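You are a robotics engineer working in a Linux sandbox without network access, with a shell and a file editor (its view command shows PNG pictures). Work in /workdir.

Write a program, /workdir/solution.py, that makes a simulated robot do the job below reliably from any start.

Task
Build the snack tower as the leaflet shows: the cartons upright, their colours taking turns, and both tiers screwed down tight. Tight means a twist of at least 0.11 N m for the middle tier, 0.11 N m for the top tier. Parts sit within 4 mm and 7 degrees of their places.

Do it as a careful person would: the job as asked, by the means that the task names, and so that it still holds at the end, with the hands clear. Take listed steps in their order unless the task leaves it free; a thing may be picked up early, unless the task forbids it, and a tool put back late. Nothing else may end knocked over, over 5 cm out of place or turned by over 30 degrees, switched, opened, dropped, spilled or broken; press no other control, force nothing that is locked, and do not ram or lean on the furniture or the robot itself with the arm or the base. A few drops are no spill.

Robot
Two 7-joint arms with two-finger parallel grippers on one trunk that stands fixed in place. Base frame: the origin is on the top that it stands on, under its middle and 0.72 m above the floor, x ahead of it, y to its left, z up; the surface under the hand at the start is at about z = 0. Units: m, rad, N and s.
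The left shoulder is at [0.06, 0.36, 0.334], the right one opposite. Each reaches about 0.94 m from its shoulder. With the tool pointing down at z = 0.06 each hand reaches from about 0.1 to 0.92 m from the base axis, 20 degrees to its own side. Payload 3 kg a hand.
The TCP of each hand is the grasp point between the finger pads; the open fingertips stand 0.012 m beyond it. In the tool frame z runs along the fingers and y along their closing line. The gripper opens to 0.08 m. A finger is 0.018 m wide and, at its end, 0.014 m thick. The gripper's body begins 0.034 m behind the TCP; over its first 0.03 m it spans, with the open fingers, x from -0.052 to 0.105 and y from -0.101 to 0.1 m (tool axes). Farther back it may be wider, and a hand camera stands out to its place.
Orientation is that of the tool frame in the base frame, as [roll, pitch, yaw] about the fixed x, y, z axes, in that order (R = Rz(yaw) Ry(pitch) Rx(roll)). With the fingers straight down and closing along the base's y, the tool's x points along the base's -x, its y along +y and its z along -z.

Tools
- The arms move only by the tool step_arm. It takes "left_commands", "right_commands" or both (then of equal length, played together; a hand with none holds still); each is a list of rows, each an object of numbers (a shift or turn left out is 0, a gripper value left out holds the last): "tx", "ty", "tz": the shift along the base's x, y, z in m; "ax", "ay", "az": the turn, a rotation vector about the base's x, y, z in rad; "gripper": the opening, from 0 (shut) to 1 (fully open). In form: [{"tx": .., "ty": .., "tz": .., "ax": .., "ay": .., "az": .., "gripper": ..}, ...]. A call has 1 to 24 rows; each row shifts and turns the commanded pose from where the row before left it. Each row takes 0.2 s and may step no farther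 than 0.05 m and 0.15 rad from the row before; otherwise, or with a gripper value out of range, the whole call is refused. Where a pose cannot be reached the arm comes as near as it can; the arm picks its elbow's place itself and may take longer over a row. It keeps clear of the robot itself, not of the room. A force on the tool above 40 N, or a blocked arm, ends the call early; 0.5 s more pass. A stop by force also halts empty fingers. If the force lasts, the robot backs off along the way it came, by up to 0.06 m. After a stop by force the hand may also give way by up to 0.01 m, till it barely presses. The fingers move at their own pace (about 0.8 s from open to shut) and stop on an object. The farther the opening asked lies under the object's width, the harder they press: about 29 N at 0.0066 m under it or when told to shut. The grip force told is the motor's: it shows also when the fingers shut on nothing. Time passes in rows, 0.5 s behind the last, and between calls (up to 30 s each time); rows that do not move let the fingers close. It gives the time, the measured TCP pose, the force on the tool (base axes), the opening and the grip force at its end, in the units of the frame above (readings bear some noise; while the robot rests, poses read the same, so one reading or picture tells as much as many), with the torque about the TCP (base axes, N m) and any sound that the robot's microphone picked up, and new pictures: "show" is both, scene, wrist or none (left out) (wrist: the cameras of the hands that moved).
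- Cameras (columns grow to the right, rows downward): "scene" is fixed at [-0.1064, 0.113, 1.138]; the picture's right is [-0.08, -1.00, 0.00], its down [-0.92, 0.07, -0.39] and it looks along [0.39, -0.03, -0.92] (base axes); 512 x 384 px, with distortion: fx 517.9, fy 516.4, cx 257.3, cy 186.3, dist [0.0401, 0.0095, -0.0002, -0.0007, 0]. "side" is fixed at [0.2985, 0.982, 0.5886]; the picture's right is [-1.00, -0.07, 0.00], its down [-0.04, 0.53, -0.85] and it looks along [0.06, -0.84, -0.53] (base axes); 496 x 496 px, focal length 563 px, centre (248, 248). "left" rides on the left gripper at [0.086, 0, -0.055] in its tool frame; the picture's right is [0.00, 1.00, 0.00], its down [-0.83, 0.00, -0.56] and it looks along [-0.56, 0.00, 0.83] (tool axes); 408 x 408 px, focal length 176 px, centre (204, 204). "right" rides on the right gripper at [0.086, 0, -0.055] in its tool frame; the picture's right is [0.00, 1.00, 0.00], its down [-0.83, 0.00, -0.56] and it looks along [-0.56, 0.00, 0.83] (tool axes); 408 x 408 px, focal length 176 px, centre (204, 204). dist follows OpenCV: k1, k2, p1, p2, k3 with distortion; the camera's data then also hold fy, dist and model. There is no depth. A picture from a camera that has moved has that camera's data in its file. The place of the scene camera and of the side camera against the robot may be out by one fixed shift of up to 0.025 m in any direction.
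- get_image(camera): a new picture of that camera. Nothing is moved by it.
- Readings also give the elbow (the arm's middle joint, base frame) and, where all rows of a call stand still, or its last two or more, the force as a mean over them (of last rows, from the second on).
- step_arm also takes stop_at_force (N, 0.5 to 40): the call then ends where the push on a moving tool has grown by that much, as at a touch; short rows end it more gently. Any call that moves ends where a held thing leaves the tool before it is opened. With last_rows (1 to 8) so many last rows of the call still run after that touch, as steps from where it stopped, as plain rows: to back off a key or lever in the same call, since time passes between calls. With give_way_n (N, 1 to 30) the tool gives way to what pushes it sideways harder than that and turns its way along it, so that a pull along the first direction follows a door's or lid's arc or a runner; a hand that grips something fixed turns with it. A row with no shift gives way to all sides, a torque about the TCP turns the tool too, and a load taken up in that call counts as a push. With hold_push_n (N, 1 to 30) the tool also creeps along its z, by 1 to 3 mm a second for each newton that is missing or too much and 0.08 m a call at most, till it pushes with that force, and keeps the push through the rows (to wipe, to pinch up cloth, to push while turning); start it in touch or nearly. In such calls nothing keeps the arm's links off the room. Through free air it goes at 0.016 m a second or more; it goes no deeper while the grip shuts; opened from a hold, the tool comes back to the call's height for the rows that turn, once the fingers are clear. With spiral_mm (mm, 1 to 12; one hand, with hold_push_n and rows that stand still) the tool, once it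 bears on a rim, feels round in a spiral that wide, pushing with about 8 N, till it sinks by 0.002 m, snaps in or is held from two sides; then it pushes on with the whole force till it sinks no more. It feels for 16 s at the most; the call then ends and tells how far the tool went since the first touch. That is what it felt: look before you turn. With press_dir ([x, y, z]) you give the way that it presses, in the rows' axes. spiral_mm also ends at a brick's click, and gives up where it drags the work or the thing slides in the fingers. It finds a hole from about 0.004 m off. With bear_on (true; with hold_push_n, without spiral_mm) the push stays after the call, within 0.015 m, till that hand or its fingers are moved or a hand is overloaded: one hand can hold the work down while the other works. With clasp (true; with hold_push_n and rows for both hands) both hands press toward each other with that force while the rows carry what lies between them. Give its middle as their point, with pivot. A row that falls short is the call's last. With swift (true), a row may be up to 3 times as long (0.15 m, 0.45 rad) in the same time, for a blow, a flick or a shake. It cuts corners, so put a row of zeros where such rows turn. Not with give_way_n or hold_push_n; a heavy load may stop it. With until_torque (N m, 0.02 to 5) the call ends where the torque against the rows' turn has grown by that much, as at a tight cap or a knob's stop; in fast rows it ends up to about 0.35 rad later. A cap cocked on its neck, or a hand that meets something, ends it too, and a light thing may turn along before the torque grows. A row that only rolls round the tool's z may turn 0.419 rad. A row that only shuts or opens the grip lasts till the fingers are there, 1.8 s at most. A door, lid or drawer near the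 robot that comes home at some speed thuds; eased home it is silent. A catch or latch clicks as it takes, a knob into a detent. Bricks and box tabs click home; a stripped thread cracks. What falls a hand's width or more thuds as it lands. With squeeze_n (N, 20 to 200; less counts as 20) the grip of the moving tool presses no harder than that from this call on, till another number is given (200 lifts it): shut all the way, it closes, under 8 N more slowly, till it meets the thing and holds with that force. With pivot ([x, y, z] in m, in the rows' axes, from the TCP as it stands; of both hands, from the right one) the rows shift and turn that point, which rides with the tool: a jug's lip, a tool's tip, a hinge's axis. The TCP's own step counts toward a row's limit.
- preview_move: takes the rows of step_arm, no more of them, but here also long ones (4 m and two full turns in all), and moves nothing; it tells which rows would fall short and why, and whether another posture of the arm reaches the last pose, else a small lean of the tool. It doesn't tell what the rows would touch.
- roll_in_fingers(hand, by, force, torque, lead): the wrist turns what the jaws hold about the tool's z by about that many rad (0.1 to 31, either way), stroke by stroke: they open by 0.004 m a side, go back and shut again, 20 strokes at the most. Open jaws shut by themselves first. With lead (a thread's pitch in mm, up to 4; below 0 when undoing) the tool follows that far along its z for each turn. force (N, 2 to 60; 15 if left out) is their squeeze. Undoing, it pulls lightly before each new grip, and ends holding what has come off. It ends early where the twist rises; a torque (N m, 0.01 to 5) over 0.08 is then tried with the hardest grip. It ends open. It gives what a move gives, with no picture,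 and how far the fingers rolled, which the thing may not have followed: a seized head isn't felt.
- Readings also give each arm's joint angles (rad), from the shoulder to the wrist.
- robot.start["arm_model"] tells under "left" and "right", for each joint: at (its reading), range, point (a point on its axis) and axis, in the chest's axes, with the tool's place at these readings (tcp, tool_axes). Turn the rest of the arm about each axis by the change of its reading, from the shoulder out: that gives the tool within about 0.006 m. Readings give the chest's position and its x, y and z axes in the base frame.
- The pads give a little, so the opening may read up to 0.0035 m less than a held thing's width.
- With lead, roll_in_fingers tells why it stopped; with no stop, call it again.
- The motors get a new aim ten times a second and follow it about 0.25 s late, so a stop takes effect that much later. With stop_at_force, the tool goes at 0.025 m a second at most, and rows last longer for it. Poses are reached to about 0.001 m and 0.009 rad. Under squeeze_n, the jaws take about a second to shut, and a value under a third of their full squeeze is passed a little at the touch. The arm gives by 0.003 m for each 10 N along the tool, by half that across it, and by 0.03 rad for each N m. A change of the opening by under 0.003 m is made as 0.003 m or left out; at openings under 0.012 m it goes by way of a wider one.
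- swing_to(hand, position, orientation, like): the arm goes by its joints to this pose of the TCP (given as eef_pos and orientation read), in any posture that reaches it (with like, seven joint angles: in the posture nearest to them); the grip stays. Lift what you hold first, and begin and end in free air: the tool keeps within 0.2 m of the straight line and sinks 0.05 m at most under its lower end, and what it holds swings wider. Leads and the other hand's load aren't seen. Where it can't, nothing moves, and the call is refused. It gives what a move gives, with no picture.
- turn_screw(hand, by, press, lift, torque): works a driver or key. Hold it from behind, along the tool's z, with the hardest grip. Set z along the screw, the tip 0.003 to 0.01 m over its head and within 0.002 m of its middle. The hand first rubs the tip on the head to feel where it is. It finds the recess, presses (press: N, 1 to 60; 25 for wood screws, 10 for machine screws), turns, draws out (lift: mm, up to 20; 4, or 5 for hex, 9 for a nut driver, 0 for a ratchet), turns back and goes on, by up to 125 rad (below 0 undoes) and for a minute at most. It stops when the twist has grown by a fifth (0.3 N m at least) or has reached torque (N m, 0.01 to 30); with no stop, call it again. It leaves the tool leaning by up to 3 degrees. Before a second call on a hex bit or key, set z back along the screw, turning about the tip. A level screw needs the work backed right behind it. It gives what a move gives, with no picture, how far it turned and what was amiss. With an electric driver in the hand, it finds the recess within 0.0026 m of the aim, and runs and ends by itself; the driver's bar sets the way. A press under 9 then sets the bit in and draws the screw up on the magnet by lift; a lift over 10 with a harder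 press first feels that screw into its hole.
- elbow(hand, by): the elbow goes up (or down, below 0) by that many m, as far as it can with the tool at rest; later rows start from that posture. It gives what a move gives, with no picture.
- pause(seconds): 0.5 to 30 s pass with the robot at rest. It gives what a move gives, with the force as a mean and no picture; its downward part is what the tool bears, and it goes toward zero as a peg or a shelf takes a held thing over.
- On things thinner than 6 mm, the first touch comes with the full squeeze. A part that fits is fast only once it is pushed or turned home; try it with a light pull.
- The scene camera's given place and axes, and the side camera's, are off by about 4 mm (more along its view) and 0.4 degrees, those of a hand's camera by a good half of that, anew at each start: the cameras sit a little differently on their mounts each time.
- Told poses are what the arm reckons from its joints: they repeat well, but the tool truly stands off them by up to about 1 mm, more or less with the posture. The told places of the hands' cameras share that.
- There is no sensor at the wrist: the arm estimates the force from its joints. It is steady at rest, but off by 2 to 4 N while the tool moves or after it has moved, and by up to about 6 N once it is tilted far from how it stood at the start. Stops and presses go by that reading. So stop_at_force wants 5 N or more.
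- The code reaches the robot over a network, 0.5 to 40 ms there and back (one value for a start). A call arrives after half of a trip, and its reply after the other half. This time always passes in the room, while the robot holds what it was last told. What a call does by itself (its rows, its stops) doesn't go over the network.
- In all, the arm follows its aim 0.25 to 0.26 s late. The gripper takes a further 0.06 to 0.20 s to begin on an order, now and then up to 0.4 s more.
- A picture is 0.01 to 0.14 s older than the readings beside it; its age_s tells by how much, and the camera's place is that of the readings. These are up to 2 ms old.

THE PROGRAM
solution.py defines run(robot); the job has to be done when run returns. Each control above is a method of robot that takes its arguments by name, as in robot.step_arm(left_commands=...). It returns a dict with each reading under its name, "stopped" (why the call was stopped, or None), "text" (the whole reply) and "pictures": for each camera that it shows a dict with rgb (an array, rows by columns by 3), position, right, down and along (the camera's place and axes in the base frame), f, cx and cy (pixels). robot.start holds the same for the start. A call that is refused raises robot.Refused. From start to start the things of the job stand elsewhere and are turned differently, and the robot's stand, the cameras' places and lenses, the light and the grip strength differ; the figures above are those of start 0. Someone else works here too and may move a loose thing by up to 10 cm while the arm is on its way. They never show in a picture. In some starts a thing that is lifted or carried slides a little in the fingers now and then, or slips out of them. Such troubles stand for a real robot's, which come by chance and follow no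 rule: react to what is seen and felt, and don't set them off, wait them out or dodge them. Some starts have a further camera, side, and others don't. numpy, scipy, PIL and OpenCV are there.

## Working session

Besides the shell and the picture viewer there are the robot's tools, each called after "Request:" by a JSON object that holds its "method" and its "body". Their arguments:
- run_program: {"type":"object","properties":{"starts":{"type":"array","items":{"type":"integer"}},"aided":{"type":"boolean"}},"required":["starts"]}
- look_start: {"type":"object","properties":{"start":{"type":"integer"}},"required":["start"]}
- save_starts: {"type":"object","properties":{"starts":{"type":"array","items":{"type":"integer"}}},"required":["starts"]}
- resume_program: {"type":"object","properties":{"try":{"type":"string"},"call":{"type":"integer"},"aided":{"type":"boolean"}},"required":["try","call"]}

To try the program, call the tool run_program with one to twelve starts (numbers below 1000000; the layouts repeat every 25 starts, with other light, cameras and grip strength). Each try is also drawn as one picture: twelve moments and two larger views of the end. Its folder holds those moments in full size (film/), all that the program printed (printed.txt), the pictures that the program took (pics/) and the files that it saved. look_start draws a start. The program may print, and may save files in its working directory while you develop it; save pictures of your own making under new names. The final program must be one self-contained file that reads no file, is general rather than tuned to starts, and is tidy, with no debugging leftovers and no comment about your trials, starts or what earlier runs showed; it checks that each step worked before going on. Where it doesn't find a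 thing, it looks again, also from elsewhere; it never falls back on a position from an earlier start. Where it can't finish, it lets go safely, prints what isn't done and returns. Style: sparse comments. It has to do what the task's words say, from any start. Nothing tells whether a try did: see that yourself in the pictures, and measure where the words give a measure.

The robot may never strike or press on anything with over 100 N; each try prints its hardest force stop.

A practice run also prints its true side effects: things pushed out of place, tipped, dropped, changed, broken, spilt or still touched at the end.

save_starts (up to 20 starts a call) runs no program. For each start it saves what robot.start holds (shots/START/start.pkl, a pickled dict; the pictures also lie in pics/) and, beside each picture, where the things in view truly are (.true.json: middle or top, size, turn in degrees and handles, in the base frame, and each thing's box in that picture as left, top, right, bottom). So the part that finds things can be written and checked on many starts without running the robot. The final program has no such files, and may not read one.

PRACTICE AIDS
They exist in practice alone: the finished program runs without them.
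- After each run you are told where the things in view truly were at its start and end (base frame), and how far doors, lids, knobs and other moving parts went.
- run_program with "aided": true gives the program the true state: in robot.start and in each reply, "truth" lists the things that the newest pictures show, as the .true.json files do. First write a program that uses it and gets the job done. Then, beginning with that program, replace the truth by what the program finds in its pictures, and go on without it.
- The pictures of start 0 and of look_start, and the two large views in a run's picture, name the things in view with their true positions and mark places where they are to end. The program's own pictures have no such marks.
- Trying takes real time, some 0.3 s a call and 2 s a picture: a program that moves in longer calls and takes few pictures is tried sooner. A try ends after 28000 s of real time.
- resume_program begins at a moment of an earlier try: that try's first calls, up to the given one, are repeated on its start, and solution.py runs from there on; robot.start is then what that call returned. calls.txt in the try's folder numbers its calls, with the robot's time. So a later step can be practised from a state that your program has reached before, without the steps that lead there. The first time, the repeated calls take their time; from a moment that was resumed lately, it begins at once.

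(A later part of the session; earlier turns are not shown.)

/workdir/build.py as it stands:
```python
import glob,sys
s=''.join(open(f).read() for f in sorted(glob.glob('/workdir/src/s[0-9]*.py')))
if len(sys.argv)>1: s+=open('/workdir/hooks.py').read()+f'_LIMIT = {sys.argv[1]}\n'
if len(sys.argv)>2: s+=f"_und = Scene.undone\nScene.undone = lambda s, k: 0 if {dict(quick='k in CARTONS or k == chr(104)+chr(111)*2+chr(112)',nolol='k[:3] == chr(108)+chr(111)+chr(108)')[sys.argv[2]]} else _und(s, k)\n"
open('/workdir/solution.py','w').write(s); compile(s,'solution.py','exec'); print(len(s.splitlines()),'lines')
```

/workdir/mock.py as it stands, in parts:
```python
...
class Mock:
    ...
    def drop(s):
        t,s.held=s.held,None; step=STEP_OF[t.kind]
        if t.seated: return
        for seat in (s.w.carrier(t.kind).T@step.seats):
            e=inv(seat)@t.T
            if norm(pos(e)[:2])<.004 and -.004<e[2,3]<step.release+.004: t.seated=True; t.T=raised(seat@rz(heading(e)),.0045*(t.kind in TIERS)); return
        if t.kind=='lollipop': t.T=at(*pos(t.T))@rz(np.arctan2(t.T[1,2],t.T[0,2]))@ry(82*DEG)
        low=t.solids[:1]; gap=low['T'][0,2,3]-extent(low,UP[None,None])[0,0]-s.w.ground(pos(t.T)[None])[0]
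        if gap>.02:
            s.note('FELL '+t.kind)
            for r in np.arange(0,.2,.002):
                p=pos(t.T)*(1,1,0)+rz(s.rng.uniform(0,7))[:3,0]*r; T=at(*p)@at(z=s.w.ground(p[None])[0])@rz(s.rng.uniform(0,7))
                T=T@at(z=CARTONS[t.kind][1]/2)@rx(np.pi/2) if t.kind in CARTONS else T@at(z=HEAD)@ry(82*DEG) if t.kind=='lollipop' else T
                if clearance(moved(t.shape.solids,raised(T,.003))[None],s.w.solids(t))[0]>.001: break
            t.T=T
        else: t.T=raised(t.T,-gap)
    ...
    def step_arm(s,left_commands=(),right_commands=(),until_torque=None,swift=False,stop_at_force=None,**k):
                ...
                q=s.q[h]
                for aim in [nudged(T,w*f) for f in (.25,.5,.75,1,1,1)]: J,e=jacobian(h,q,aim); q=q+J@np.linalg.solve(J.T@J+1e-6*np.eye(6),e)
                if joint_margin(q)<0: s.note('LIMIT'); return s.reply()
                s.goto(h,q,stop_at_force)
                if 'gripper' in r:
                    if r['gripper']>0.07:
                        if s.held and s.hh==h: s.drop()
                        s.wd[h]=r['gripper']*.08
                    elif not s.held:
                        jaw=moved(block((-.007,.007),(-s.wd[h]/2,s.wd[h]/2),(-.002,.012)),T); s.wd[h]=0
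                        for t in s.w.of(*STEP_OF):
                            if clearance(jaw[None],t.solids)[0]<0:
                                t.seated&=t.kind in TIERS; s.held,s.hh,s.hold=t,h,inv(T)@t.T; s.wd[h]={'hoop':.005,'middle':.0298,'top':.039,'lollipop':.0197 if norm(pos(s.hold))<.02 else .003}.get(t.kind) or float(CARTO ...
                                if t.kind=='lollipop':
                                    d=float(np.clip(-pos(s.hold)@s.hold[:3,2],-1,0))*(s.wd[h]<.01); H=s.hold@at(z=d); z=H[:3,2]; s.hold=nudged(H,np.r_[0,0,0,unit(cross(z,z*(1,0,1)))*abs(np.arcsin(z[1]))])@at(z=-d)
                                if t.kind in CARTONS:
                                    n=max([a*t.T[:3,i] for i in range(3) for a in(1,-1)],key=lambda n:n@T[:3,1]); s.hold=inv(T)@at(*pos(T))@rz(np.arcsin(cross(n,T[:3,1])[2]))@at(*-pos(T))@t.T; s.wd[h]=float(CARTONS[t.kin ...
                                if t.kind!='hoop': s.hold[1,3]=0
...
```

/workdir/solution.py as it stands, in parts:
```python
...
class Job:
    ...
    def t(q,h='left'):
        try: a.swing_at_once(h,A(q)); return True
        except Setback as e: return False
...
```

```bash
cd /workdir && grep -n -B22 -A3 'FELL' runs/m21/out.txt | cut -c1-170 | head -60;  grep -n -B4 -A2 'HIT hoop\|HIT red' runs/m21/out.txt | cut -c1-170 | uniq | head -50; grep -B2 'hangs other' runs/m17/out.txt runs/m20/out.txt runs/m10/out.txt | cut -c1-220
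```

```text
605-   541 392 swin l dq 0.00 e(0.0 0.0 0.0) q[ 1.   1.   0.4  1.1 -0.4  1.  -3.3] z169.6 w3.0 
606-  look v151 0.1s DOUBT lollipop[ 0.33 -0.34  0.02]
607- FOUND [0.8s] missing {'lollipop': 1, 'side table': 1}
608-   543 393 swin l dq 0.00 e(0.0 0.0 0.0) q[ 1.   0.4  0.1  2.1  0.   0.7 -0.9] z159.4 w3.0 
609-   544 394 swin l dq 0.00 e(0.0 0.0 0.0) q[ 1.3  0.4 -0.1  2.1  0.3  0.7  1.7] z169.6 w3.0 
610-  look v152 0.1s DOUBT lollipop[ 0.33 -0.34  0.02]
611- FOUND [1.0s] missing {'lollipop': 1, 'side table': 1}
612-   546 395 swin l dq 0.00 e(0.0 0.0 0.0) q[ 0.9  0.8  0.2  1.4  0.1  0.8 -0.6] z187.7 w3.0 
613-  look v153 0.1s DOUBT lollipop[ 0.33 -0.34  0.02]
614- FOUND [1.0s] missing {'lollipop': 1, 'side table': 1}
615-   548 396 swin l dq 0.00 e(0.0 0.0 -0.0) q[ 0.2  0.6  0.8  1.7 -0.6  1.3 -3.5] z187.7 w3.0 
616-  look v154 0.2s DOUBT lollipop[ 0.33 -0.34  0.02]
617- FOUND [1.3s] missing {'lollipop': 1, 'side table': 1}
618-   550 397 swin l dq 0.00 e(0.0 0.0 0.0) q[1.  0.9 0.3 1.3 0.5 0.8 1.6] z144.5 w3.0 
619-  look v155 0.1s DOUBT lollipop[ 0.33 -0.34  0.02]
620- FOUND [1.4s] missing {'lollipop': 1, 'side table': 1}
621-   552 398 swin l dq 0.00 e(0.0 0.0 0.0) q[ 0.5  0.1  0.5  2.3 -0.2  1.  -3.5] z187.7 w3.0 
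622-  look v156 0.2s DOUBT lollipop[ 0.33 -0.34  0.02]
623- FOUND [1.5s] missing {'lollipop': 1, 'side table': 1}
624-MOVE rake lollipop[0.315 0.081 0.258] lean 0 -> [ 0.191 -0.377  0.057] lean 33 left cost 3.4 w21 tilt 0/33 [4.6s] real 69
625-MOCK HIT top
626-   554 399 swin l dq 0.00 e(0.0 0.0 0.0) q[ 0.7 -0.6  0.1  2.5  0.   1.2  1.2] z377.7 w3.0 
627:MOCK FELL lollipop
628-   555 400 step l n1 g37.4 e(0.0 0.0 0.0|0.0 0.0 0.0) F[0, 0, 0] Tz 0 z377.7 w37.4 
629-  look v157 0.1s lollipop q0.71 d(-0.2 0.3 0.5|3.2 2.2 0.0) err(-1.1 1.5 -0.0) tilt 3.9/0;
630-   557 401 step l n18 by(-0.2 0.3 -89.4|0.5 0.5 0.0) e(-0.0 0.0 -0.0|-0.0 -0.0 -0.0) F[0, 0, 0] Tz 0 z288.3 w37.4 
826-   726 527 step l n1 g0.0 e(0.0 0.0 0.0|0.0 0.0 0.0) F[0, 0, 0] Tz 0 z17.4 w19.7 
827-MOCK HIT base
828-MOCK HIT base
829-MOCK HIT base
830:MOCK HIT hoop
831:MOCK HIT red
832-   727 528 step l n3 by(0.0 0.0 26.0|0.0 0.0 0.0) e(-0.0 -0.0 -0.0|-0.0 -0.0 0.0) F[0, 0, 0] Tz 0 z43.4 w19.7 
833:MOCK HIT hoop
834:MOCK HIT red
835:MOCK HIT red
836:MOCK HIT red
837-   728 529 swin l dq 0.00 e(0.0 0.0 0.0) q[-0.3 -0.1  0.3  2.9 -1.9 -0.4  0.4] z155.4 w19.7 
838-  look v201 0.1s hold q0.88 (-0.0 -0.0 -0.0|-0.0 -0.0 0.0) err(17.7 8.0 4.3) tilt 89.3/80;
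runs/m17/out.txt-  look v159 0.2s hold q0.92 (0.0 -0.0 -0.0|-0.0 -0.0 -0.0) err(5.4 -3.6 -1.0) tilt 2.4/15;
runs/m17/out.txt-  stick [155, 157, 159, 154, 156, 158] d(0.0 -0.2 1.2|8.5 11.4 0.4) q2.60 tip(-12.9 9.3 3.5) shifts ['(-0.5 0.2 0.5)', '(0.1 0.1 0.7)', '(0.0 0.0 -0.0)'] err(-0.0 0.2 1.2) tilt 15.3/15
runs/m17/out.txt:SETBACK it hangs otherwise than thought
--
runs/m17/out.txt-  look v180 0.2s hold q0.87 (0.0 -0.0 0.0|-0.0 -0.0 -0.0) err(15.0 1.4 -4.2) tilt 0.6/33;
runs/m17/out.txt-  stick [176, 178, 180, 175, 177, 179] d(-1.4 1.5 -3.1|-5.0 34.2 0.0) q2.30 tip(-38.2 -4.0 8.3) shifts ['(-0.5 0.2 0.6)', '(-0.5 0.1 0.5)', '(0.8 0.3 0.5)'] err(-1.9 0.6 -2.6) tilt 34.3/33
runs/m17/out.txt:SETBACK it hangs otherwise than thought
--
runs/m20/out.txt-  look v171 0.1s hold q0.96 (0.0 -0.0 0.0|0.0 -0.0 -0.0) err(-4.7 -8.6 -1.8) tilt 1.2/21;
runs/m20/out.txt-  stick [167, 169, 171, 166, 168, 170] d(0.2 0.5 -0.2|18.5 -9.8 0.5) q3.12 tip(11.1 21.2 4.1) shifts ['(0.0 0.1 0.5)', '(0.2 0.1 0.3)', '(-0.3 0.2 0.4)'] err(0.1 0.6 -0.2) tilt 20.9/21
runs/m20/out.txt:SETBACK it hangs otherwise than thought
--
runs/m10/out.txt-  look v206 0.2s hold q0.96 (-0.0 0.0 -0.0|0.0 -0.0 -0.0) err(-9.6 -10.9 -4.4) tilt 0.6/33;
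runs/m10/out.txt-  stick [204, 206, 203, 205] d(-0.4 -0.7 0.5|23.2 -22.2 0.2) q2.58 tip(23.5 24.5 10.9) shifts ['(-0.5 -0.1 1.0)', '(-0.4 -1.0 0.7)'] err(0.0 -1.0 0.5) tilt 32.7/33
runs/m10/out.txt:SETBACK it hangs otherwise than thought
```

```bash
cd /workdir && sed -n '560,600p' runs/m21/out.txt | cut -c1-190
```

```text
  look v143 0.1s hold q0.91 (0.0 -0.0 -0.0|0.0 0.0 -0.0) err(-1.5 0.2 -0.1) tilt 1.1/4;
   508 366 swin r dq 0.00 e(0.0 -0.0 0.0) q[ 0.7 -0.3  0.1  2.6  1.7  0.9  0.8] z353.8 w19.7 
   509 367 step r n3 by(0.0 0.0 -12.0|0.0 -0.0 0.0) e(-0.0 -0.0 0.0|-0.0 0.0 0.0) F[0, 0, 0] Tz 0 z341.8 w19.7 
   510 368 paus r {'seconds': 0.5} z341.8 w19.7 
  look v144 0.1s hold q0.91 (0.0 -0.0 -0.0|0.0 0.0 -0.0) err(-1.5 0.2 -0.1) tilt 1.1/4;
  stick [140, 142, 144, 139, 141, 143] d(0.6 0.1 -0.4|-0.8 -2.6 -0.2) q3.00 tip(3.6 -0.9 -0.4) shifts ['(-0.2 -0.1 0.3)', '(0.4 -0.2 0.8)', '(0.2 0.1 0.5)'] err(0.3 -0.1 -0.5) tilt 3.0/4
   512 369 step r n7 by(-0.6 -0.3 -34.5|-0.2 3.0 0.1) e(-0.0 -0.0 0.0|0.0 -0.0 -0.0) F[0, 0, 0] Tz 0 z307.2 w19.7 
   513 370 step r n4 by(0.0 0.0 -19.0|-0.0 0.0 0.0) e(-0.0 -0.0 0.0|-0.0 -0.0 -0.0) F[0, 0, 0] Tz 0 z288.2 w19.7 
   514 371 step r n1 by(0.0 0.0 -3.0|0.0 0.0 0.0) e(-0.0 -0.0 0.0|0.0 0.0 0.0) F[0, 0, 0] Tz 0 z285.2 w19.7 
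   515 372 step r n1 by(0.0 0.0 -2.0|-0.0 -0.0 -0.0) e(-0.0 -0.0 -0.0|-0.0 0.0 0.0) F[0, 0, 0] Tz 0 z283.2 w19.7 
   516 373 step r n8 by(0.0 0.0 -16.0|0.0 -0.0 -0.0) e(-0.0 -0.0 0.0|-0.0 -0.0 -0.0) F[0, 0, 0] Tz 0 z267.2 w19.7 
MOCK HIT top
   517 374 step r n1 g30.4 e(0.0 0.0 0.0|0.0 0.0 0.0) F[0, 0, 0] Tz 0 z267.2 w30.4 
   518 375 step r n3 by(5.8 -23.1 7.6|0.0 0.0 0.0) e(-0.0 -0.0 0.0|-0.0 -0.0 -0.0) F[0, 0, 0] Tz 0 z274.8 w30.4 
   519 376 swin r dq 0.00 e(0.0 -0.0 0.0) q[ 0.7 -0.3  0.1  2.6  1.7  1.   0.9] z365.0 w30.4 
  look v145 0.2s lollipop q0.79 d(1.1 -0.8 0.0|0.0 0.0 0.0) err(1.2 -1.1 -0.6) tilt 0.0/0;
 SEATED lollipop (1.1 -0.8 0.0|0.0 0.0 -0.0)
MOVE roll lollipop[ 0.313 -0.343  0.018] lean 83 -> [ 0.343 -0.342  0.018] lean 83 left cost 3.6 w0 tilt 0/0 [0.7s] real 55
   521 377 swin r dq 0.00 e(0.0 0.0 0.0) q[ 0.  -0.6  0.   1.8  0.   1.6  0.3] z686.0 w30.4 
   522 378 swin l dq 0.00 e(0.0 0.0 0.0) q[ 1.1  0.1  0.2  2.   1.2  0.3 -1.9] z417.2 w80.0 
   523 379 swin l dq 0.00 e(0.0 0.0 0.0) q[ 1.1  0.8  0.2  1.3 -0.2  1.  -1.8] z147.3 w80.0 
   524 380 step l n1 g0.0 e(0.0 0.0 0.0|0.0 0.0 0.0) F[0, 0, 0] Tz 0 z147.3 w0.0 
  look v146 0.1s lollipop q0.91 d(0.3 0.0 0.1|-0.3 0.0 -0.4) err(0.1 0.0 0.1) tilt 83.5/83;
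   526 381 step l n18 by(0.2 0.2 -89.9|0.1 0.1 -0.4) e(-0.0 0.0 0.0|-0.0 -0.0 0.0) F[0, 0, 0] Tz 0 z57.4 w0.0 
  look v147 0.1s lollipop q0.95 d(0.1 -0.0 0.1|0.3 0.1 -0.2) err(0.1 -0.0 0.1) tilt 83.2/83;
   528 382 step l n8 by(0.1 0.0 -14.9|0.0 0.0 -0.2) e(-0.0 0.0 0.0|-0.0 -0.0 0.0) F[0, 0, 0] Tz 0 z42.5 w0.0 
   529 383 step l n5 by(0.0 -0.0 -6.0|0.0 0.0 -0.0) e(-0.0 0.0 0.0|-0.0 -0.0 -0.0) F[0, 0, 0] Tz 0 z36.5 w0.0 
   530 384 step l n13 by(30.0 1.0 -1.5|0.0 0.0 0.0) e(-0.0 0.0 0.0|-0.0 -0.0 0.0) F[0, 0, 0] Tz 0 z35.0 w0.0 
MOCK HIT lollipop
   531 385 step l n2 by(0.0 0.0 6.0|0.0 0.0 0.0) e(-0.0 0.0 0.0|-0.0 -0.0 0.0) F[0, 0, 0] Tz 0 z41.0 w0.0 
   532 386 step l n1 g0.0 e(0.0 0.0 0.0|0.0 0.0 0.0) F[0, 0, 0] Tz 0 z41.0 w3.0 
MOCK HIT parts board
MOCK HIT parts board
   533 387 step l n2 by(-0.0 0.0 15.0|0.0 0.0 0.0) e(-0.0 0.0 0.0|-0.0 -0.0 0.0) F[0, 0, 0] Tz 0 z56.0 w3.0 
MOCK HIT holder
MOCK HIT parts board
MOCK HIT holder
   534 388 swin l dq 0.00 e(0.0 0.0 0.0) q[ 1.1  0.9  0.1  1.2 -0.1  1.  -1.9] z147.3 w3.0 
   535 389 swin l dq 0.00 e(0.0 0.0 0.0) q[1.  1.1 0.2 0.7 0.  1.4 1.1] z199.6 w3.0 
  look v148 0.1s DOUBT lollipop[ 0.33 -0.34  0.02]
   537 390 swin l dq 0.00 e(0.0 0.0 -0.0) q[ 1.   0.4  0.2  2.   0.1  0.5 -0.5] z187.7 w3.0 
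```

```bash
cd /workdir && python - <<'E'
s=open('mock.py').read()
s=s.replace("elif not s.held:\n","elif not s.held and s.wd[h]>.002:\n").replace("if t.kind=='lollipop':\n                                    d=float","if t.kind=='lollipop' and (s.wd[h]<.01 or abs(s.hold[1,2])>.6):\n                                    d=float")
open('mock.py','w').write(s)
E
rm -f STOP; python build.py 4800; rm -rf src_030; cp -r src src_030; df -h /workdir | tail -1; du -sh runs
```

```text
2559 lines
/dev/vda        252G  9.1G   73G  12% /
7.5G	runs
```

Request:
{"method": "run_program", "body": {"starts": [53,54,56,59,71,35,38,42,43,44,45,48], "aided": true}}

```text
start 53: the program ran to its end; ended at 1636 s after 963 calls; force stops 1, the hardest at 40 N; side effects: none; picture: runs/030_start53/film.png
truly, at the start (base frame, m): gold tower base middle [0.393, 0.059, 0.062], turned -171.0 degrees; red biscuit carton middle [0.467, 0.496, 0.052], turned -34.0 degrees; teal biscuit carton middle [0.421, 0.233, 0.052], turned 175.0 degrees; red biscuit carton middle [0.271, 0.278, 0.052], turned 119.0 degrees; teal biscuit carton middle [0.226, 0.503, 0.011], turned -137.0 degrees; red biscuit carton middle [0.329, 0.468, 0.052], turned -120.0 degrees; teal biscuit carton middle [0.384, 0.394, 0.052], turned -7.0 degrees; pink sweet carton middle [0.305, 0.339, 0.036], turned 118.0 degrees; yellow sweet carton middle [0.339, 0.296, 0.036], turned 83.0 degrees; pink sweet carton middle [0.253, 0.188, 0.009], turned 3.0 degrees; yellow sweet carton middle [0.382, 0.312, 0.036], turned 75.0 degrees; purple ribbon hoop middle [0.501, -0.373, 0.018], turned 53.0 degrees; orange lollipop middle [0.327, -0.281, 0.015], turned -3.0 degrees; orange lollipop middle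 [0.268, -0.357, 0.015], turned 8.0 degrees; orange lollipop middle [0.263, -0.276, 0.013], turned 133.0 degrees; middle tier middle [0.267, -0.154, 0.047], turned 174.0 degrees
truly, at the end (base frame, m): gold tower base middle [0.392, 0.05, 0.062], turned -169.0 degrees; red biscuit carton middle [0.437, 0.09, 0.064], turned -49.0 degrees; teal biscuit carton middle [0.346, 0.011, 0.064], turned 129.0 degrees; red biscuit carton middle [0.334, 0.071, 0.064], turned 72.0 degrees; teal biscuit carton middle [0.381, 0.11, 0.064], turned 10.0 degrees; red biscuit carton middle [0.403, -0.01, 0.064], turned 10.0 degrees; teal biscuit carton middle [0.45, 0.031, 0.064], turned -109.0 degrees; pink sweet carton middle [0.356, 0.018, 0.146], turned 132.0 degrees; yellow sweet carton middle [0.36, 0.085, 0.146], turned -138.0 degrees; pink sweet carton middle [0.427, 0.083, 0.146], turned -49.0 degrees; yellow sweet carton middle [0.424, 0.016, 0.146], turned -138.0 degrees; purple ribbon hoop middle [0.388, 0.053, 0.043], turned -110.0 degrees; orange lollipop middle [0.394, 0.036, 0.232], turned 48.0 degrees; orange lollipop middle [0.402, 0.062, 0.232], turned 117.0 degrees; orange lollipop middle [0.379, 0.052, 0.232], turned -67.0 degrees; middle tier middle [0.392, 0.05, 0.151], turned 87.0 degrees
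The snack tower is built.

start 54: the program ran to its end; ended at 1257 s after 892 calls; force stops 0; side effects: none; picture: runs/030_start54/film.png
truly, at the start (base frame, m): gold tower base middle [0.372, 0.106, 0.062], turned 89.0 degrees; red biscuit carton middle [0.412, 0.52, 0.052], turned 116.0 degrees; teal biscuit carton middle [0.187, 0.42, 0.011], turned 84.0 degrees; red biscuit carton middle [0.5, 0.295, 0.037], turned -88.0 degrees; teal biscuit carton middle [0.308, 0.318, 0.052], turned -179.0 degrees; red biscuit carton middle [0.523, 0.507, 0.011], turned 108.0 degrees; teal biscuit carton middle [0.333, 0.519, 0.052], turned 67.0 degrees; pink sweet carton middle [0.304, 0.446, 0.036], turned -41.0 degrees; yellow sweet carton middle [0.273, 0.228, 0.009], turned 42.0 degrees; pink sweet carton middle [0.243, 0.518, 0.036], turned 9.0 degrees; yellow sweet carton middle [0.325, 0.228, 0.019], turned 105.0 degrees; purple ribbon hoop middle [0.484, -0.364, 0.019], turned 112.0 degrees; orange lollipop middle [0.28, -0.356, 0.015], turned -168.0 degrees; orange lollipop middle [0.342, -0.302, 0.015], turned -54.0 degrees; orange lollipop middle [0.395, -0.199, 0.015], turned 125.0 degrees; middle tier middle [0.255, -0.151, 0.046], turned -102.0 degrees
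truly, at the end (base frame, m): gold tower base middle [0.374, 0.099, 0.062], turned 89.0 degrees; red biscuit carton middle [0.403, 0.046, 0.064], turned 29.0 degrees; teal biscuit carton middle [0.344, 0.153, 0.064], turned 29.0 degrees; red biscuit carton middle [0.405, 0.153, 0.064], turned 149.0 degrees; teal biscuit carton middle [0.343, 0.047, 0.064], turned -29.0 degrees; red biscuit carton middle [0.313, 0.1, 0.064], turned 88.0 degrees; teal biscuit carton middle [0.435, 0.099, 0.064], turned -91.0 degrees; pink sweet carton middle [0.332, 0.122, 0.146], turned 61.0 degrees; yellow sweet carton middle [0.397, 0.142, 0.146], turned -29.0 degrees; pink sweet carton middle [0.416, 0.076, 0.146], turned -119.0 degrees; yellow sweet carton middle [0.351, 0.057, 0.146], turned -29.0 degrees; purple ribbon hoop middle [0.377, 0.108, 0.043], turned 147.0 degrees; orange lollipop middle [0.38, 0.087, 0.232], turned 32.0 degrees; orange lollipop middle [0.359, 0.097, 0.232], turned -98.0 degrees; orange lollipop middle [0.378, 0.111, 0.232], turned 179.0 degrees; middle tier middle [0.374, 0.099, 0.151], turned 106.0 degrees
The snack tower is built.

start 56: the program ran to its end; ended at 1612 s after 1020 calls; force stops 0; side effects: none; picture: runs/030_start56/film.png
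truly, at the start (base frame, m): gold tower base middle [0.316, -0.083, 0.062], turned -180.0 degrees; red biscuit carton middle [0.446, 0.149, 0.052], turned -111.0 degrees; teal biscuit carton middle [0.226, 0.401, 0.011], turned -138.0 degrees; red biscuit carton middle [0.31, 0.287, 0.052], turned -149.0 degrees; teal biscuit carton middle [0.179, 0.092, 0.024], turned 5.0 degrees; red biscuit carton middle [0.394, 0.207, 0.052], turned -113.0 degrees; teal biscuit carton middle [0.379, 0.118, 0.052], turned -89.0 degrees; pink sweet carton middle [0.329, 0.203, 0.036], turned 175.0 degrees; yellow sweet carton middle [0.217, 0.231, 0.009], turned 55.0 degrees; pink sweet carton middle [0.379, 0.036, 0.009], turned -127.0 degrees; yellow sweet carton middle [0.213, 0.281, 0.009], turned 83.0 degrees; purple ribbon hoop middle [0.489, -0.56, 0.017], turned -146.0 degrees; orange lollipop middle [0.323, -0.481, 0.015], turned 3.0 degrees; orange lollipop middle [0.172, -0.445, 0.013], turned 169.0 degrees; orange lollipop middle [0.346, -0.623, 0.007], turned 162.0 degrees; middle tier middle [0.243, -0.314, 0.047], turned 94.0 degrees
truly, at the end (base frame, m): gold tower base middle [0.316, -0.083, 0.062], turned 180.0 degrees; red biscuit carton middle [0.316, -0.023, 0.064], turned 0.0 degrees; teal biscuit carton middle [0.317, -0.144, 0.064], turned 180.0 degrees; red biscuit carton middle [0.369, -0.113, 0.064], turned 60.0 degrees; teal biscuit carton middle [0.264, -0.052, 0.064], turned -122.0 degrees; red biscuit carton middle [0.265, -0.114, 0.064], turned -60.0 degrees; teal biscuit carton middle [0.369, -0.052, 0.064], turned -60.0 degrees; pink sweet carton middle [0.358, -0.058, 0.146], turned -59.0 degrees; yellow sweet carton middle [0.34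, -0.125, 0.146], turned 30.0 degrees; pink sweet carton middle [0.274, -0.107, 0.146], turned -60.0 degrees; yellow sweet carton middle [0.293, -0.041, 0.146], turned -151.0 degrees; purple ribbon hoop middle [0.313, -0.089, 0.043], turned -60.0 degrees; orange lollipop middle [0.324, -0.072, 0.232], turned -128.0 degrees; orange lollipop middle [0.304, -0.081, 0.232], turned 117.0 degrees; orange lollipop middle [0.324, -0.096, 0.232], turned 92.0 degrees; middle tier middle [0.316, -0.083, 0.151], turned 75.0 degrees
The snack tower is built.

start 59: the program ran to its end; ended at 1215 s after 771 calls; force stops 0; side effects: none; picture: runs/030_start59/film.png
truly, at the start (base frame, m): gold tower base middle [0.358, 0.01, 0.062], turned -90.0 degrees; red biscuit carton middle [0.466, 0.393, 0.052], turned -129.0 degrees; teal biscuit carton middle [0.191, 0.273, 0.011], turned 126.0 degrees; red biscuit carton middle [0.399, 0.12, 0.028], turned -11.0 degrees; teal biscuit carton middle [0.297, 0.338, 0.052], turned 174.0 degrees; red biscuit carton middle [0.211, 0.098, 0.024], turned -115.0 degrees; teal biscuit carton middle [0.502, 0.169, 0.049], turned 172.0 degrees; pink sweet carton middle [0.286, 0.445, 0.036], turned 28.0 degrees; yellow sweet carton middle [0.434, 0.498, 0.009], turned 163.0 degrees; pink sweet carton middle [0.208, 0.236, 0.019], turned -130.0 degrees; yellow sweet carton middle [0.441, 0.226, 0.036], turned 42.0 degrees; purple ribbon hoop middle [0.519, -0.438, 0.019], turned 69.0 degrees; orange lollipop middle [0.302, -0.402, 0.012], turned 159.0 degrees; orange lollipop middle [0.41, -0.299, 0.015], turned 85.0 degrees; orange lollipop middle [0.312, -0.469, 0.01], turned -120.0 degrees; middle tier middle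 [0.376, -0.184, 0.047], turned 98.0 degrees
truly, at the end (base frame, m): gold tower base middle [0.357, 0.011, 0.062], turned -91.0 degrees; red biscuit carton middle [0.386, -0.042, 0.064], turned -151.0 degrees; teal biscuit carton middle [0.325, -0.041, 0.064], turned -32.0 degrees; red biscuit carton middle [0.389, 0.064, 0.064], turned -31.0 degrees; teal biscuit carton middle [0.418, 0.009, 0.064], turned 90.0 degrees; red biscuit carton middle [0.297, 0.012, 0.064], turned 89.0 degrees; teal biscuit carton middle [0.327, 0.064, 0.064], turned 30.0 degrees; pink sweet carton middle [0.356, -0.036, 0.146], turned 179.0 degrees; yellow sweet carton middle [0.31, 0.011, 0.146], turned -92.0 degrees; pink sweet carton middle [0.358, 0.058, 0.146], turned -1.0 degrees; yellow sweet carton middle [0.404, 0.011, 0.146], turned 89.0 degrees; purple ribbon hoop middle [0.353, 0.012, 0.043], turned -94.0 degrees; orange lollipop middle [0.356, -0.004, 0.232], turned -8.0 degrees; orange lollipop middle [0.368, 0.015, 0.232], turned -174.0 degrees; orange lollipop middle [0.347, 0.019, 0.232], turned -176.0 degrees; middle tier middle [0.357, 0.011, 0.151], turned -136.0 degrees
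The snack tower is built.

start 71: the program ran to its end; ended at 3126 s after 1693 calls; force stops 1, the hardest at 40 N; side effects: none; picture: runs/030_start71/film.png
truly, at the start (base frame, m): gold tower base middle [0.307, 0.07, 0.062], turned 88.0 degrees; red biscuit carton middle [0.417, 0.488, 0.052], turned -95.0 degrees; teal biscuit carton middle [0.198, 0.34, 0.017], turned -154.0 degrees; red biscuit carton middle [0.306, 0.564, 0.011], turned 1.0 degrees; teal biscuit carton middle [0.254, 0.377, 0.052], turned -106.0 degrees; red biscuit carton middle [0.145, 0.454, 0.024], turned -1.0 degrees; teal biscuit carton middle [0.326, 0.289, 0.052], turned 8.0 degrees; pink sweet carton middle [0.269, 0.441, 0.036], turned 101.0 degrees; yellow sweet carton middle [0.226, 0.252, 0.036], turned 82.0 degrees; pink sweet carton middle [0.339, 0.431, 0.036], turned -158.0 degrees; yellow sweet carton middle [0.3, 0.22, 0.036], turned 110.0 degrees; purple ribbon hoop middle [0.473, -0.371, 0.019], turned 127.0 degrees; orange lollipop middle [0.316, -0.37, 0.015], turned -173.0 degrees; orange lollipop middle [0.171, -0.398, 0.007], turned -11.0 degrees; orange lollipop middle [0.304, -0.281, 0.017], turned 9.0 degrees; middle tier middle [0.277, -0.186, 0.047], turned -174.0 degrees
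truly, at the end (base frame, m): gold tower base middle [0.308, 0.069, 0.062], turned 87.0 degrees; red biscuit carton middle [0.336, 0.015, 0.064], turned -153.0 degrees; teal biscuit carton middle [0.275, 0.019, 0.064], turned -33.0 degrees; red biscuit carton middle [0.341, 0.12, 0.064], turned 146.0 degrees; teal biscuit carton middle [0.28, 0.124, 0.064], turned 27.0 degrees; red biscuit carton middle [0.247, 0.073, 0.064], turned 88.0 degrees; teal biscuit carton middle [0.369, 0.067, 0.064], turned -93.0 degrees; pink sweet carton middle [0.281, 0.029, 0.146], turned -33.0 degrees; yellow sweet carton middle [0.349, 0.044, 0.146], turned -122.0 degrees; pink sweet carton middle [0.334, 0.109, 0.146], turned -32.0 degrees; yellow sweet carton middle [0.267, 0.095, 0.146], turned -122.0 degrees; purple ribbon hoop middle [0.314, 0.076, 0.043], turned 147.0 degrees; orange lollipop middle [0.296, -0.367, 0.015], turned 179.0 degrees; orange lollipop middle [0.191, -0.41, 0.007], turned -57.0 degrees; orange lollipop middle [0.306, 0.054, 0.232], turned 42.0 degrees; middle tier middle [0.308, 0.069, 0.151], turned 103.0 degrees
The work had to stop: RuntimeError('dev time limit')
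Not done: 2 x lollipop

start 35: the program ran to its end; ended at 1254 s after 813 calls; force stops 0; side effects: none; picture: runs/030_start35/film.png
truly, at the start (base frame, m): gold tower base middle [0.292, -0.091, 0.062], turned -179.0 degrees; red biscuit carton middle [0.436, 0.334, 0.052], turned -29.0 degrees; teal biscuit carton middle [0.38, 0.019, 0.021], turned -24.0 degrees; red biscuit carton middle [0.536, 0.284, 0.024], turned 13.0 degrees; teal biscuit carton middle [0.244, 0.025, 0.023], turned -8.0 degrees; red biscuit carton middle [0.341, 0.207, 0.052], turned -43.0 degrees; teal biscuit carton middle [0.334, 0.134, 0.052], turned 178.0 degrees; pink sweet carton middle [0.212, 0.366, 0.009], turned -140.0 degrees; yellow sweet carton middle [0.204, 0.264, 0.009], turned 110.0 degrees; pink sweet carton middle [0.489, 0.161, 0.009], turned 86.0 degrees; yellow sweet carton middle [0.311, 0.269, 0.036], turned -47.0 degrees; purple ribbon hoop middle [0.473, -0.575, 0.019], turned -157.0 degrees; orange lollipop middle [0.334, -0.528, 0.015], turned 38.0 degrees; orange lollipop middle [0.427, -0.333, 0.015], turned -4.0 degrees; orange lollipop middle [0.247, -0.447, 0.012], turned 120.0 degrees; middle tier middle [0.317, -0.343, 0.047], turned -88.0 degrees
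truly, at the end (base frame, m): gold tower base middle [0.292, -0.091, 0.062], turned -180.0 degrees; red biscuit carton middle [0.239, -0.062, 0.064], turned -120.0 degrees; teal biscuit carton middle [0.345, -0.122, 0.064], turned -120.0 degrees; red biscuit carton middle [0.293, -0.152, 0.064], turned 0.0 degrees; teal biscuit carton middle [0.24, -0.122, 0.064], turned -59.0 degrees; red biscuit carton middle [0.344, -0.061, 0.064], turned 120.0 degrees; teal biscuit carton middle [0.293, -0.03, 0.064], turned 0.0 degrees; pink sweet carton middle [0.25, -0.068, 0.146], turned 62.0 degrees; yellow sweet carton middle [0.27, -0.133, 0.146], turned 152.0 degrees; pink sweet carton middle [0.335, -0.114, 0.146], turned -118.0 degrees; yellow sweet carton middle [0.314, -0.049, 0.146], turned 152.0 degrees; purple ribbon hoop middle [0.299, -0.085, 0.043], turned 120.0 degrees; orange lollipop middle [0.302, -0.085, 0.232], turned -154.0 degrees; orange lollipop middle [0.28, -0.084, 0.232], turned -97.0 degrees; orange lollipop middle [0.295, -0.106, 0.232], turned -169.0 degrees; middle tier middle [0.292, -0.091, 0.151], turned -73.0 degrees
The snack tower is built.

start 38: the program ran to its end; ended at 1190 s after 775 calls; force stops 0; side effects: none; picture: runs/030_start38/film.png
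truly, at the start (base frame, m): gold tower base middle [0.338, 0.088, 0.062], turned -81.0 degrees; red biscuit carton middle [0.424, 0.603, 0.011], turned 48.0 degrees; teal biscuit carton middle [0.459, 0.5, 0.052], turned 161.0 degrees; red biscuit carton middle [0.196, 0.312, 0.011], turned -106.0 degrees; teal biscuit carton middle [0.241, 0.195, 0.02], turned -179.0 degrees; red biscuit carton middle [0.345, 0.412, 0.052], turned 167.0 degrees; teal biscuit carton middle [0.341, 0.269, 0.052], turned 5.0 degrees; pink sweet carton middle [0.444, 0.448, 0.036], turned -59.0 degrees; yellow sweet carton middle [0.428, 0.217, 0.009], turned 0.0 degrees; pink sweet carton middle [0.335, 0.358, 0.036], turned -6.0 degrees; yellow sweet carton middle [0.325, 0.324, 0.036], turned -4.0 degrees; purple ribbon hoop middle [0.524, -0.306, 0.019], turned -100.0 degrees; orange lollipop middle [0.17, -0.267, 0.007], turned -125.0 degrees; orange lollipop middle [0.337, -0.324, 0.015], turned -7.0 degrees; orange lollipop middle [0.321, -0.393, 0.012], turned 130.0 degrees; middle tier middle [0.245, -0.128, 0.047], turned -162.0 degrees
truly, at the end (base frame, m): gold tower base middle [0.338, 0.09, 0.062], turned -83.0 degrees; red biscuit carton middle [0.398, 0.098, 0.064], turned -83.0 degrees; teal biscuit carton middle [0.375, 0.042, 0.064], turned 37.0 degrees; red biscuit carton middle [0.302, 0.14, 0.064], turned -143.0 degrees; teal biscuit carton middle [0.362, 0.147, 0.064], turned -23.0 degrees; red biscuit carton middle [0.316, 0.035, 0.064], turned 157.0 degrees; teal biscuit carton middle [0.278, 0.084, 0.064], turned -83.0 degrees; pink sweet carton middle [0.383, 0.073, 0.146], turned 69.0 degrees; yellow sweet carton middle [0.356, 0.136, 0.146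], turned -21.0 degrees; pink sweet carton middle [0.294, 0.107, 0.146], turned -112.0 degrees; yellow sweet carton middle [0.32, 0.045, 0.146], turned 159.0 degrees; purple ribbon hoop middle [0.331, 0.095, 0.043], turned -142.0 degrees; orange lollipop middle [0.326, 0.093, 0.232], turned 69.0 degrees; orange lollipop middle [0.343, 0.077, 0.232], turned -18.0 degrees; orange lollipop middle [0.351, 0.099, 0.232], turned 166.0 degrees; middle tier middle [0.338, 0.09, 0.151], turned -156.0 degrees
The snack tower is built.

start 42: the program ran to its end; ended at 1171 s after 754 calls; force stops 0; side effects: none; picture: runs/030_start42/film.png
truly, at the start (base frame, m): gold tower base middle [0.313, 0.004, 0.062], turned 86.0 degrees; red biscuit carton middle [0.301, 0.387, 0.052], turned -107.0 degrees; teal biscuit carton middle [0.369, 0.112, 0.027], turned -19.0 degrees; red biscuit carton middle [0.194, 0.248, 0.011], turned -111.0 degrees; teal biscuit carton middle [0.337, 0.315, 0.052], turned -111.0 degrees; red biscuit carton middle [0.331, 0.238, 0.052], turned 89.0 degrees; teal biscuit carton middle [0.286, 0.107, 0.043], turned 116.0 degrees; pink sweet carton middle [0.495, 0.267, 0.013], turned 90.0 degrees; yellow sweet carton middle [0.266, 0.493, 0.009], turned 37.0 degrees; pink sweet carton middle [0.481, 0.387, 0.028], turned 103.0 degrees; yellow sweet carton middle [0.391, 0.335, 0.036], turned -82.0 degrees; purple ribbon hoop middle [0.449, -0.459, 0.017], turned -71.0 degrees; orange lollipop middle [0.215, -0.476, 0.012], turned 140.0 degrees; orange lollipop middle [0.289, -0.401, 0.015], turned -176.0 degrees; orange lollipop middle [0.32, -0.256, 0.015], turned 32.0 degrees; middle tier middle [0.211, -0.236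, 0.046], turned 93.0 degrees
truly, at the end (base frame, m): gold tower base middle [0.313, 0.003, 0.062], turned 84.0 degrees; red biscuit carton middle [0.339, -0.052, 0.064], turned 24.0 degrees; teal biscuit carton middle [0.288, 0.06, 0.064], turned 24.0 degrees; red biscuit carton middle [0.348, 0.052, 0.064], turned -36.0 degrees; teal biscuit carton middle [0.373, -0.002, 0.064], turned -95.0 degrees; red biscuit carton middle [0.252, 0.009, 0.064], turned -95.0 degrees; teal biscuit carton middle [0.278, -0.047, 0.064], turned -36.0 degrees; pink sweet carton middle [0.295, 0.048, 0.146], turned 23.0 degrees; yellow sweet carton middle [0.269, -0.016, 0.146], turned -68.0 degrees; pink sweet carton middle [0.333, -0.041, 0.146], turned -157.0 degrees; yellow sweet carton middle [0.357, 0.022, 0.146], turned -68.0 degrees; purple ribbon hoop middle [0.314, 0.008, 0.043], turned 144.0 degrees; orange lollipop middle [0.298, 0.005, 0.232], turned 141.0 degrees; orange lollipop middle [0.316, -0.01, 0.232], turned -75.0 degrees; orange lollipop middle [0.321, 0.012, 0.232], turned -177.0 degrees; middle tier middle [0.313, 0.003, 0.151], turned -112.0 degrees
The snack tower is built.

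start 43: the program ran to its end; ended at 1095 s after 698 calls; force stops 0; side effects: none; picture: runs/030_start43/film.png
truly, at the start (base frame, m): gold tower base middle [0.355, -0.085, 0.062], turned -158.0 degrees; red biscuit carton middle [0.524, 0.271, 0.011], turned -119.0 degrees; teal biscuit carton middle [0.207, 0.19, 0.015], turned -39.0 degrees; red biscuit carton middle [0.337, 0.348, 0.052], turned 100.0 degrees; teal biscuit carton middle [0.386, 0.118, 0.052], turned 105.0 degrees; red biscuit carton middle [0.275, 0.186, 0.052], turned 4.0 degrees; teal biscuit carton middle [0.194, 0.095, 0.011], turned 126.0 degrees; pink sweet carton middle [0.413, 0.352, 0.036], turned -153.0 degrees; yellow sweet carton middle [0.505, 0.205, 0.024], turned -100.0 degrees; pink sweet carton middle [0.465, 0.118, 0.036], turned 40.0 degrees; yellow sweet carton middle [0.402, 0.241, 0.036], turned -91.0 degrees; purple ribbon hoop middle [0.42, -0.582, 0.018], turned 123.0 degrees; orange lollipop middle [0.376, -0.429, 0.015], turned -118.0 degrees; orange lollipop middle [0.225, -0.51, 0.012], turned 29.0 degrees; orange lollipop middle [0.457, -0.389, 0.015], turned 138.0 degrees; middle tier middle [0.308, -0.315, 0.047], turned -90.0 degrees
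truly, at the end (base frame, m): gold tower base middle [0.355, -0.085, 0.062], turned -159.0 degrees; red biscuit carton middle [0.295, -0.075, 0.064], turned -98.0 degrees; teal biscuit carton middle [0.416, -0.095, 0.064], turned -99.0 degrees; red biscuit carton middle [0.377, -0.141, 0.064], turned -159.0 degrees; teal biscuit carton middle [0.333, -0.028, 0.064], turned -159.0 degrees; red biscuit carton middle [0.394, -0.038, 0.064], turned 141.0 degrees; teal biscuit carton middle [0.316, -0.132, 0.064], turned 141.0 degrees; pink sweet carton middle [0.399, -0.067, 0.146], turned -67.0 degrees; yellow sweet carton middle [0.374, -0.13, 0.146], turned 23.0 degrees; pink sweet carton middle [0.311, -0.103, 0.146], turned 113.0 degrees; yellow sweet carton middle [0.337, -0.041, 0.146], turned -158.0 degrees; purple ribbon hoop middle [0.356, -0.089, 0.043], turned 20.0 degrees; orange lollipop middle [0.341, -0.091, 0.232], turned -158.0 degrees; orange lollipop middle [0.365, -0.092, 0.232], turned -118.0 degrees; orange lollipop middle [0.355, -0.071, 0.232], turned -134.0 degrees; middle tier middle [0.355, -0.085, 0.151], turned -112.0 degrees
The snack tower is built.

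start 44: the program ran to its end; ended at 858 s after 574 calls; force stops 0; side effects: none; picture: runs/030_start44/film.png
truly, at the start (base frame, m): gold tower base middle [0.267, 0.083, 0.062], turned 95.0 degrees; red biscuit carton middle [0.401, 0.483, 0.052], turned 77.0 degrees; teal biscuit carton middle [0.436, 0.339, 0.052], turned 120.0 degrees; red biscuit carton middle [0.251, 0.397, 0.052], turned -6.0 degrees; teal biscuit carton middle [0.403, 0.42, 0.052], turned 18.0 degrees; red biscuit carton middle [0.476, 0.209, 0.044], turned 174.0 degrees; teal biscuit carton middle [0.354, 0.302, 0.052], turned -122.0 degrees; pink sweet carton middle [0.489, 0.448, 0.009], turned 63.0 degrees; yellow sweet carton middle [0.237, 0.302, 0.036], turned -156.0 degrees; pink sweet carton middle [0.302, 0.409, 0.036], turned -100.0 degrees; yellow sweet carton middle [0.24, 0.508, 0.036], turned -67.0 degrees; purple ribbon hoop middle [0.466, -0.395, 0.019], turned 37.0 degrees; orange lollipop middle [0.218, -0.289, 0.007], turned 3.0 degrees; orange lollipop middle [0.424, -0.161, 0.015], turned 28.0 degrees; orange lollipop middle [0.349, -0.394, 0.015], turned -175.0 degrees; middle tier middle [0.219, -0.144, 0.046], turned -51.0 degrees
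truly, at the end (base frame, m): gold tower base middle [0.266, 0.085, 0.062], turned 92.0 degrees; red biscuit carton middle [0.294, 0.139, 0.064], turned -29.0 degrees; teal biscuit carton middle [0.328, 0.087, 0.064], turned 92.0 degrees; red biscuit carton middle [0.205, 0.083, 0.064], turned -88.0 degrees; teal biscuit carton middle [0.238, 0.031, 0.064], turned -28.0 degrees; red biscuit carton middle [0.298, 0.033, 0.064], turned -148.0 degrees; teal biscuit carton middle [0.234, 0.137, 0.064], turned -148.0 degrees; pink sweet carton middle [0.288, 0.128, 0.146], turned -27.0 degrees; yellow sweet carton middle [0.31, 0.064, 0.146], turned -117.0 degrees; pink sweet carton middle [0.245, 0.042, 0.146], turned 153.0 degrees; yellow sweet carton middle [0.223, 0.106, 0.146], turned 64.0 degrees; purple ribbon hoop middle [0.272, 0.09, 0.043], turned 149.0 degrees; orange lollipop middle [0.273, 0.073, 0.232], turned -67.0 degrees; orange lollipop middle [0.251, 0.083, 0.232], turned 139.0 degrees; orange lollipop middle [0.269, 0.098, 0.232], turned 173.0 degrees; middle tier middle [0.266, 0.085, 0.151], turned -161.0 degrees
The snack tower is built.

start 45: the program ran to its end; ended at 1452 s after 940 calls; force stops 0; side effects: none; picture: runs/030_start45/film.png
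truly, at the start (base frame, m): gold tower base middle [0.317, 0.03, 0.062], turned -92.0 degrees; red biscuit carton middle [0.46, 0.411, 0.052], turned 8.0 degrees; teal biscuit carton middle [0.433, 0.105, 0.022], turned 148.0 degrees; red biscuit carton middle [0.434, 0.307, 0.052], turned 56.0 degrees; teal biscuit carton middle [0.385, 0.412, 0.052], turned -177.0 degrees; red biscuit carton middle [0.186, 0.28, 0.011], turned -62.0 degrees; teal biscuit carton middle [0.314, 0.175, 0.052], turned 157.0 degrees; pink sweet carton middle [0.304, 0.348, 0.036], turned -89.0 degrees; yellow sweet carton middle [0.411, 0.224, 0.036], turned 148.0 degrees; pink sweet carton middle [0.393, 0.171, 0.036], turned 143.0 degrees; yellow sweet carton middle [0.249, 0.218, 0.036], turned -157.0 degrees; purple ribbon hoop middle [0.428, -0.397, 0.019], turned -102.0 degrees; orange lollipop middle [0.216, -0.316, 0.007], turned 10.0 degrees; orange lollipop middle [0.301, -0.425, 0.015], turned 163.0 degrees; orange lollipop middle [0.317, -0.314, 0.015], turned -54.0 degrees; middle tier middle [0.271, -0.18, 0.047], turned -179.0 degrees
truly, at the end (base frame, m): gold tower base middle [0.318, 0.031, 0.062], turned -90.0 degrees; red biscuit carton middle [0.378, 0.03, 0.064], turned 89.0 degrees; teal biscuit carton middle [0.348, -0.022, 0.064], turned 28.0 degrees; red biscuit carton middle [0.287, -0.022, 0.064], turned 151.0 degrees; teal biscuit carton middle [0.349, 0.084, 0.064], turned 150.0 degrees; red biscuit carton middle [0.287, 0.084, 0.064], turned 30.0 degrees; teal biscuit carton middle [0.257, 0.032, 0.064], turned 90.0 degrees; pink sweet carton middle [0.276, 0.006, 0.146], turned -59.0 degrees; yellow sweet carton middle [0.342, -0.01, 0.146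], turned -149.0 degrees; pink sweet carton middle [0.358, 0.056, 0.146], turned 121.0 degrees; yellow sweet carton middle [0.293, 0.072, 0.146], turned -149.0 degrees; purple ribbon hoop middle [0.315, 0.027, 0.043], turned -32.0 degrees; orange lollipop middle [0.306, 0.032, 0.232], turned -175.0 degrees; orange lollipop middle [0.326, 0.045, 0.232], turned -164.0 degrees; orange lollipop middle [0.325, 0.018, 0.232], turned 177.0 degrees; middle tier middle [0.318, 0.031, 0.151], turned -14.0 degrees
The snack tower is built.

start 48: the program ran to its end; ended at 984 s after 653 calls; force stops 0; side effects: none; picture: runs/030_start48/film.png
truly, at the start (base frame, m): gold tower base middle [0.359, 0.13, 0.062], turned -83.0 degrees; red biscuit carton middle [0.442, 0.473, 0.052], turned -111.0 degrees; teal biscuit carton middle [0.453, 0.542, 0.052], turned 128.0 degrees; red biscuit carton middle [0.394, 0.613, 0.011], turned 165.0 degrees; teal biscuit carton middle [0.444, 0.316, 0.052], turned 96.0 degrees; red biscuit carton middle [0.379, 0.47, 0.052], turned 106.0 degrees; teal biscuit carton middle [0.335, 0.312, 0.052], turned -1.0 degrees; pink sweet carton middle [0.257, 0.519, 0.036], turned -69.0 degrees; yellow sweet carton middle [0.26, 0.395, 0.036], turned 8.0 degrees; pink sweet carton middle [0.213, 0.441, 0.009], turned 86.0 degrees; yellow sweet carton middle [0.251, 0.287, 0.036], turned 76.0 degrees; purple ribbon hoop middle [0.472, -0.35, 0.018], turned 148.0 degrees; orange lollipop middle [0.216, -0.298, 0.012], turned 45.0 degrees; orange lollipop middle [0.267, -0.38, 0.015], turned -105.0 degrees; orange lollipop middle [0.345, -0.115, 0.015], turned 142.0 degrees; middle tier middle [0.22, -0.123, 0.046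], turned -10.0 degrees
truly, at the end (base frame, m): gold tower base middle [0.359, 0.13, 0.062], turned -85.0 degrees; red biscuit carton middle [0.419, 0.135, 0.064], turned 95.0 degrees; teal biscuit carton middle [0.396, 0.08, 0.064], turned -145.0 degrees; red biscuit carton middle [0.324, 0.18, 0.064], turned 37.0 degrees; teal biscuit carton middle [0.385, 0.185, 0.064], turned 155.0 degrees; red biscuit carton middle [0.335, 0.074, 0.064], turned -25.0 degrees; teal biscuit carton middle [0.299, 0.124, 0.064], turned 95.0 degrees; pink sweet carton middle [0.407, 0.135, 0.146], turned -83.0 degrees; yellow sweet carton middle [0.355, 0.177, 0.146], turned 6.0 degrees; pink sweet carton middle [0.311, 0.125, 0.146], turned 97.0 degrees; yellow sweet carton middle [0.365, 0.083, 0.146], turned 6.0 degrees; purple ribbon hoop middle [0.359, 0.124, 0.043], turned -25.0 degrees; orange lollipop middle [0.362, 0.118, 0.232], turned -19.0 degrees; orange lollipop middle [0.347, 0.134, 0.232], turned 80.0 degrees; orange lollipop middle [0.371, 0.139, 0.232], turned 177.0 degrees; middle tier middle [0.359, 0.13, 0.151], turned -129.0 degrees
The snack tower is built.
```

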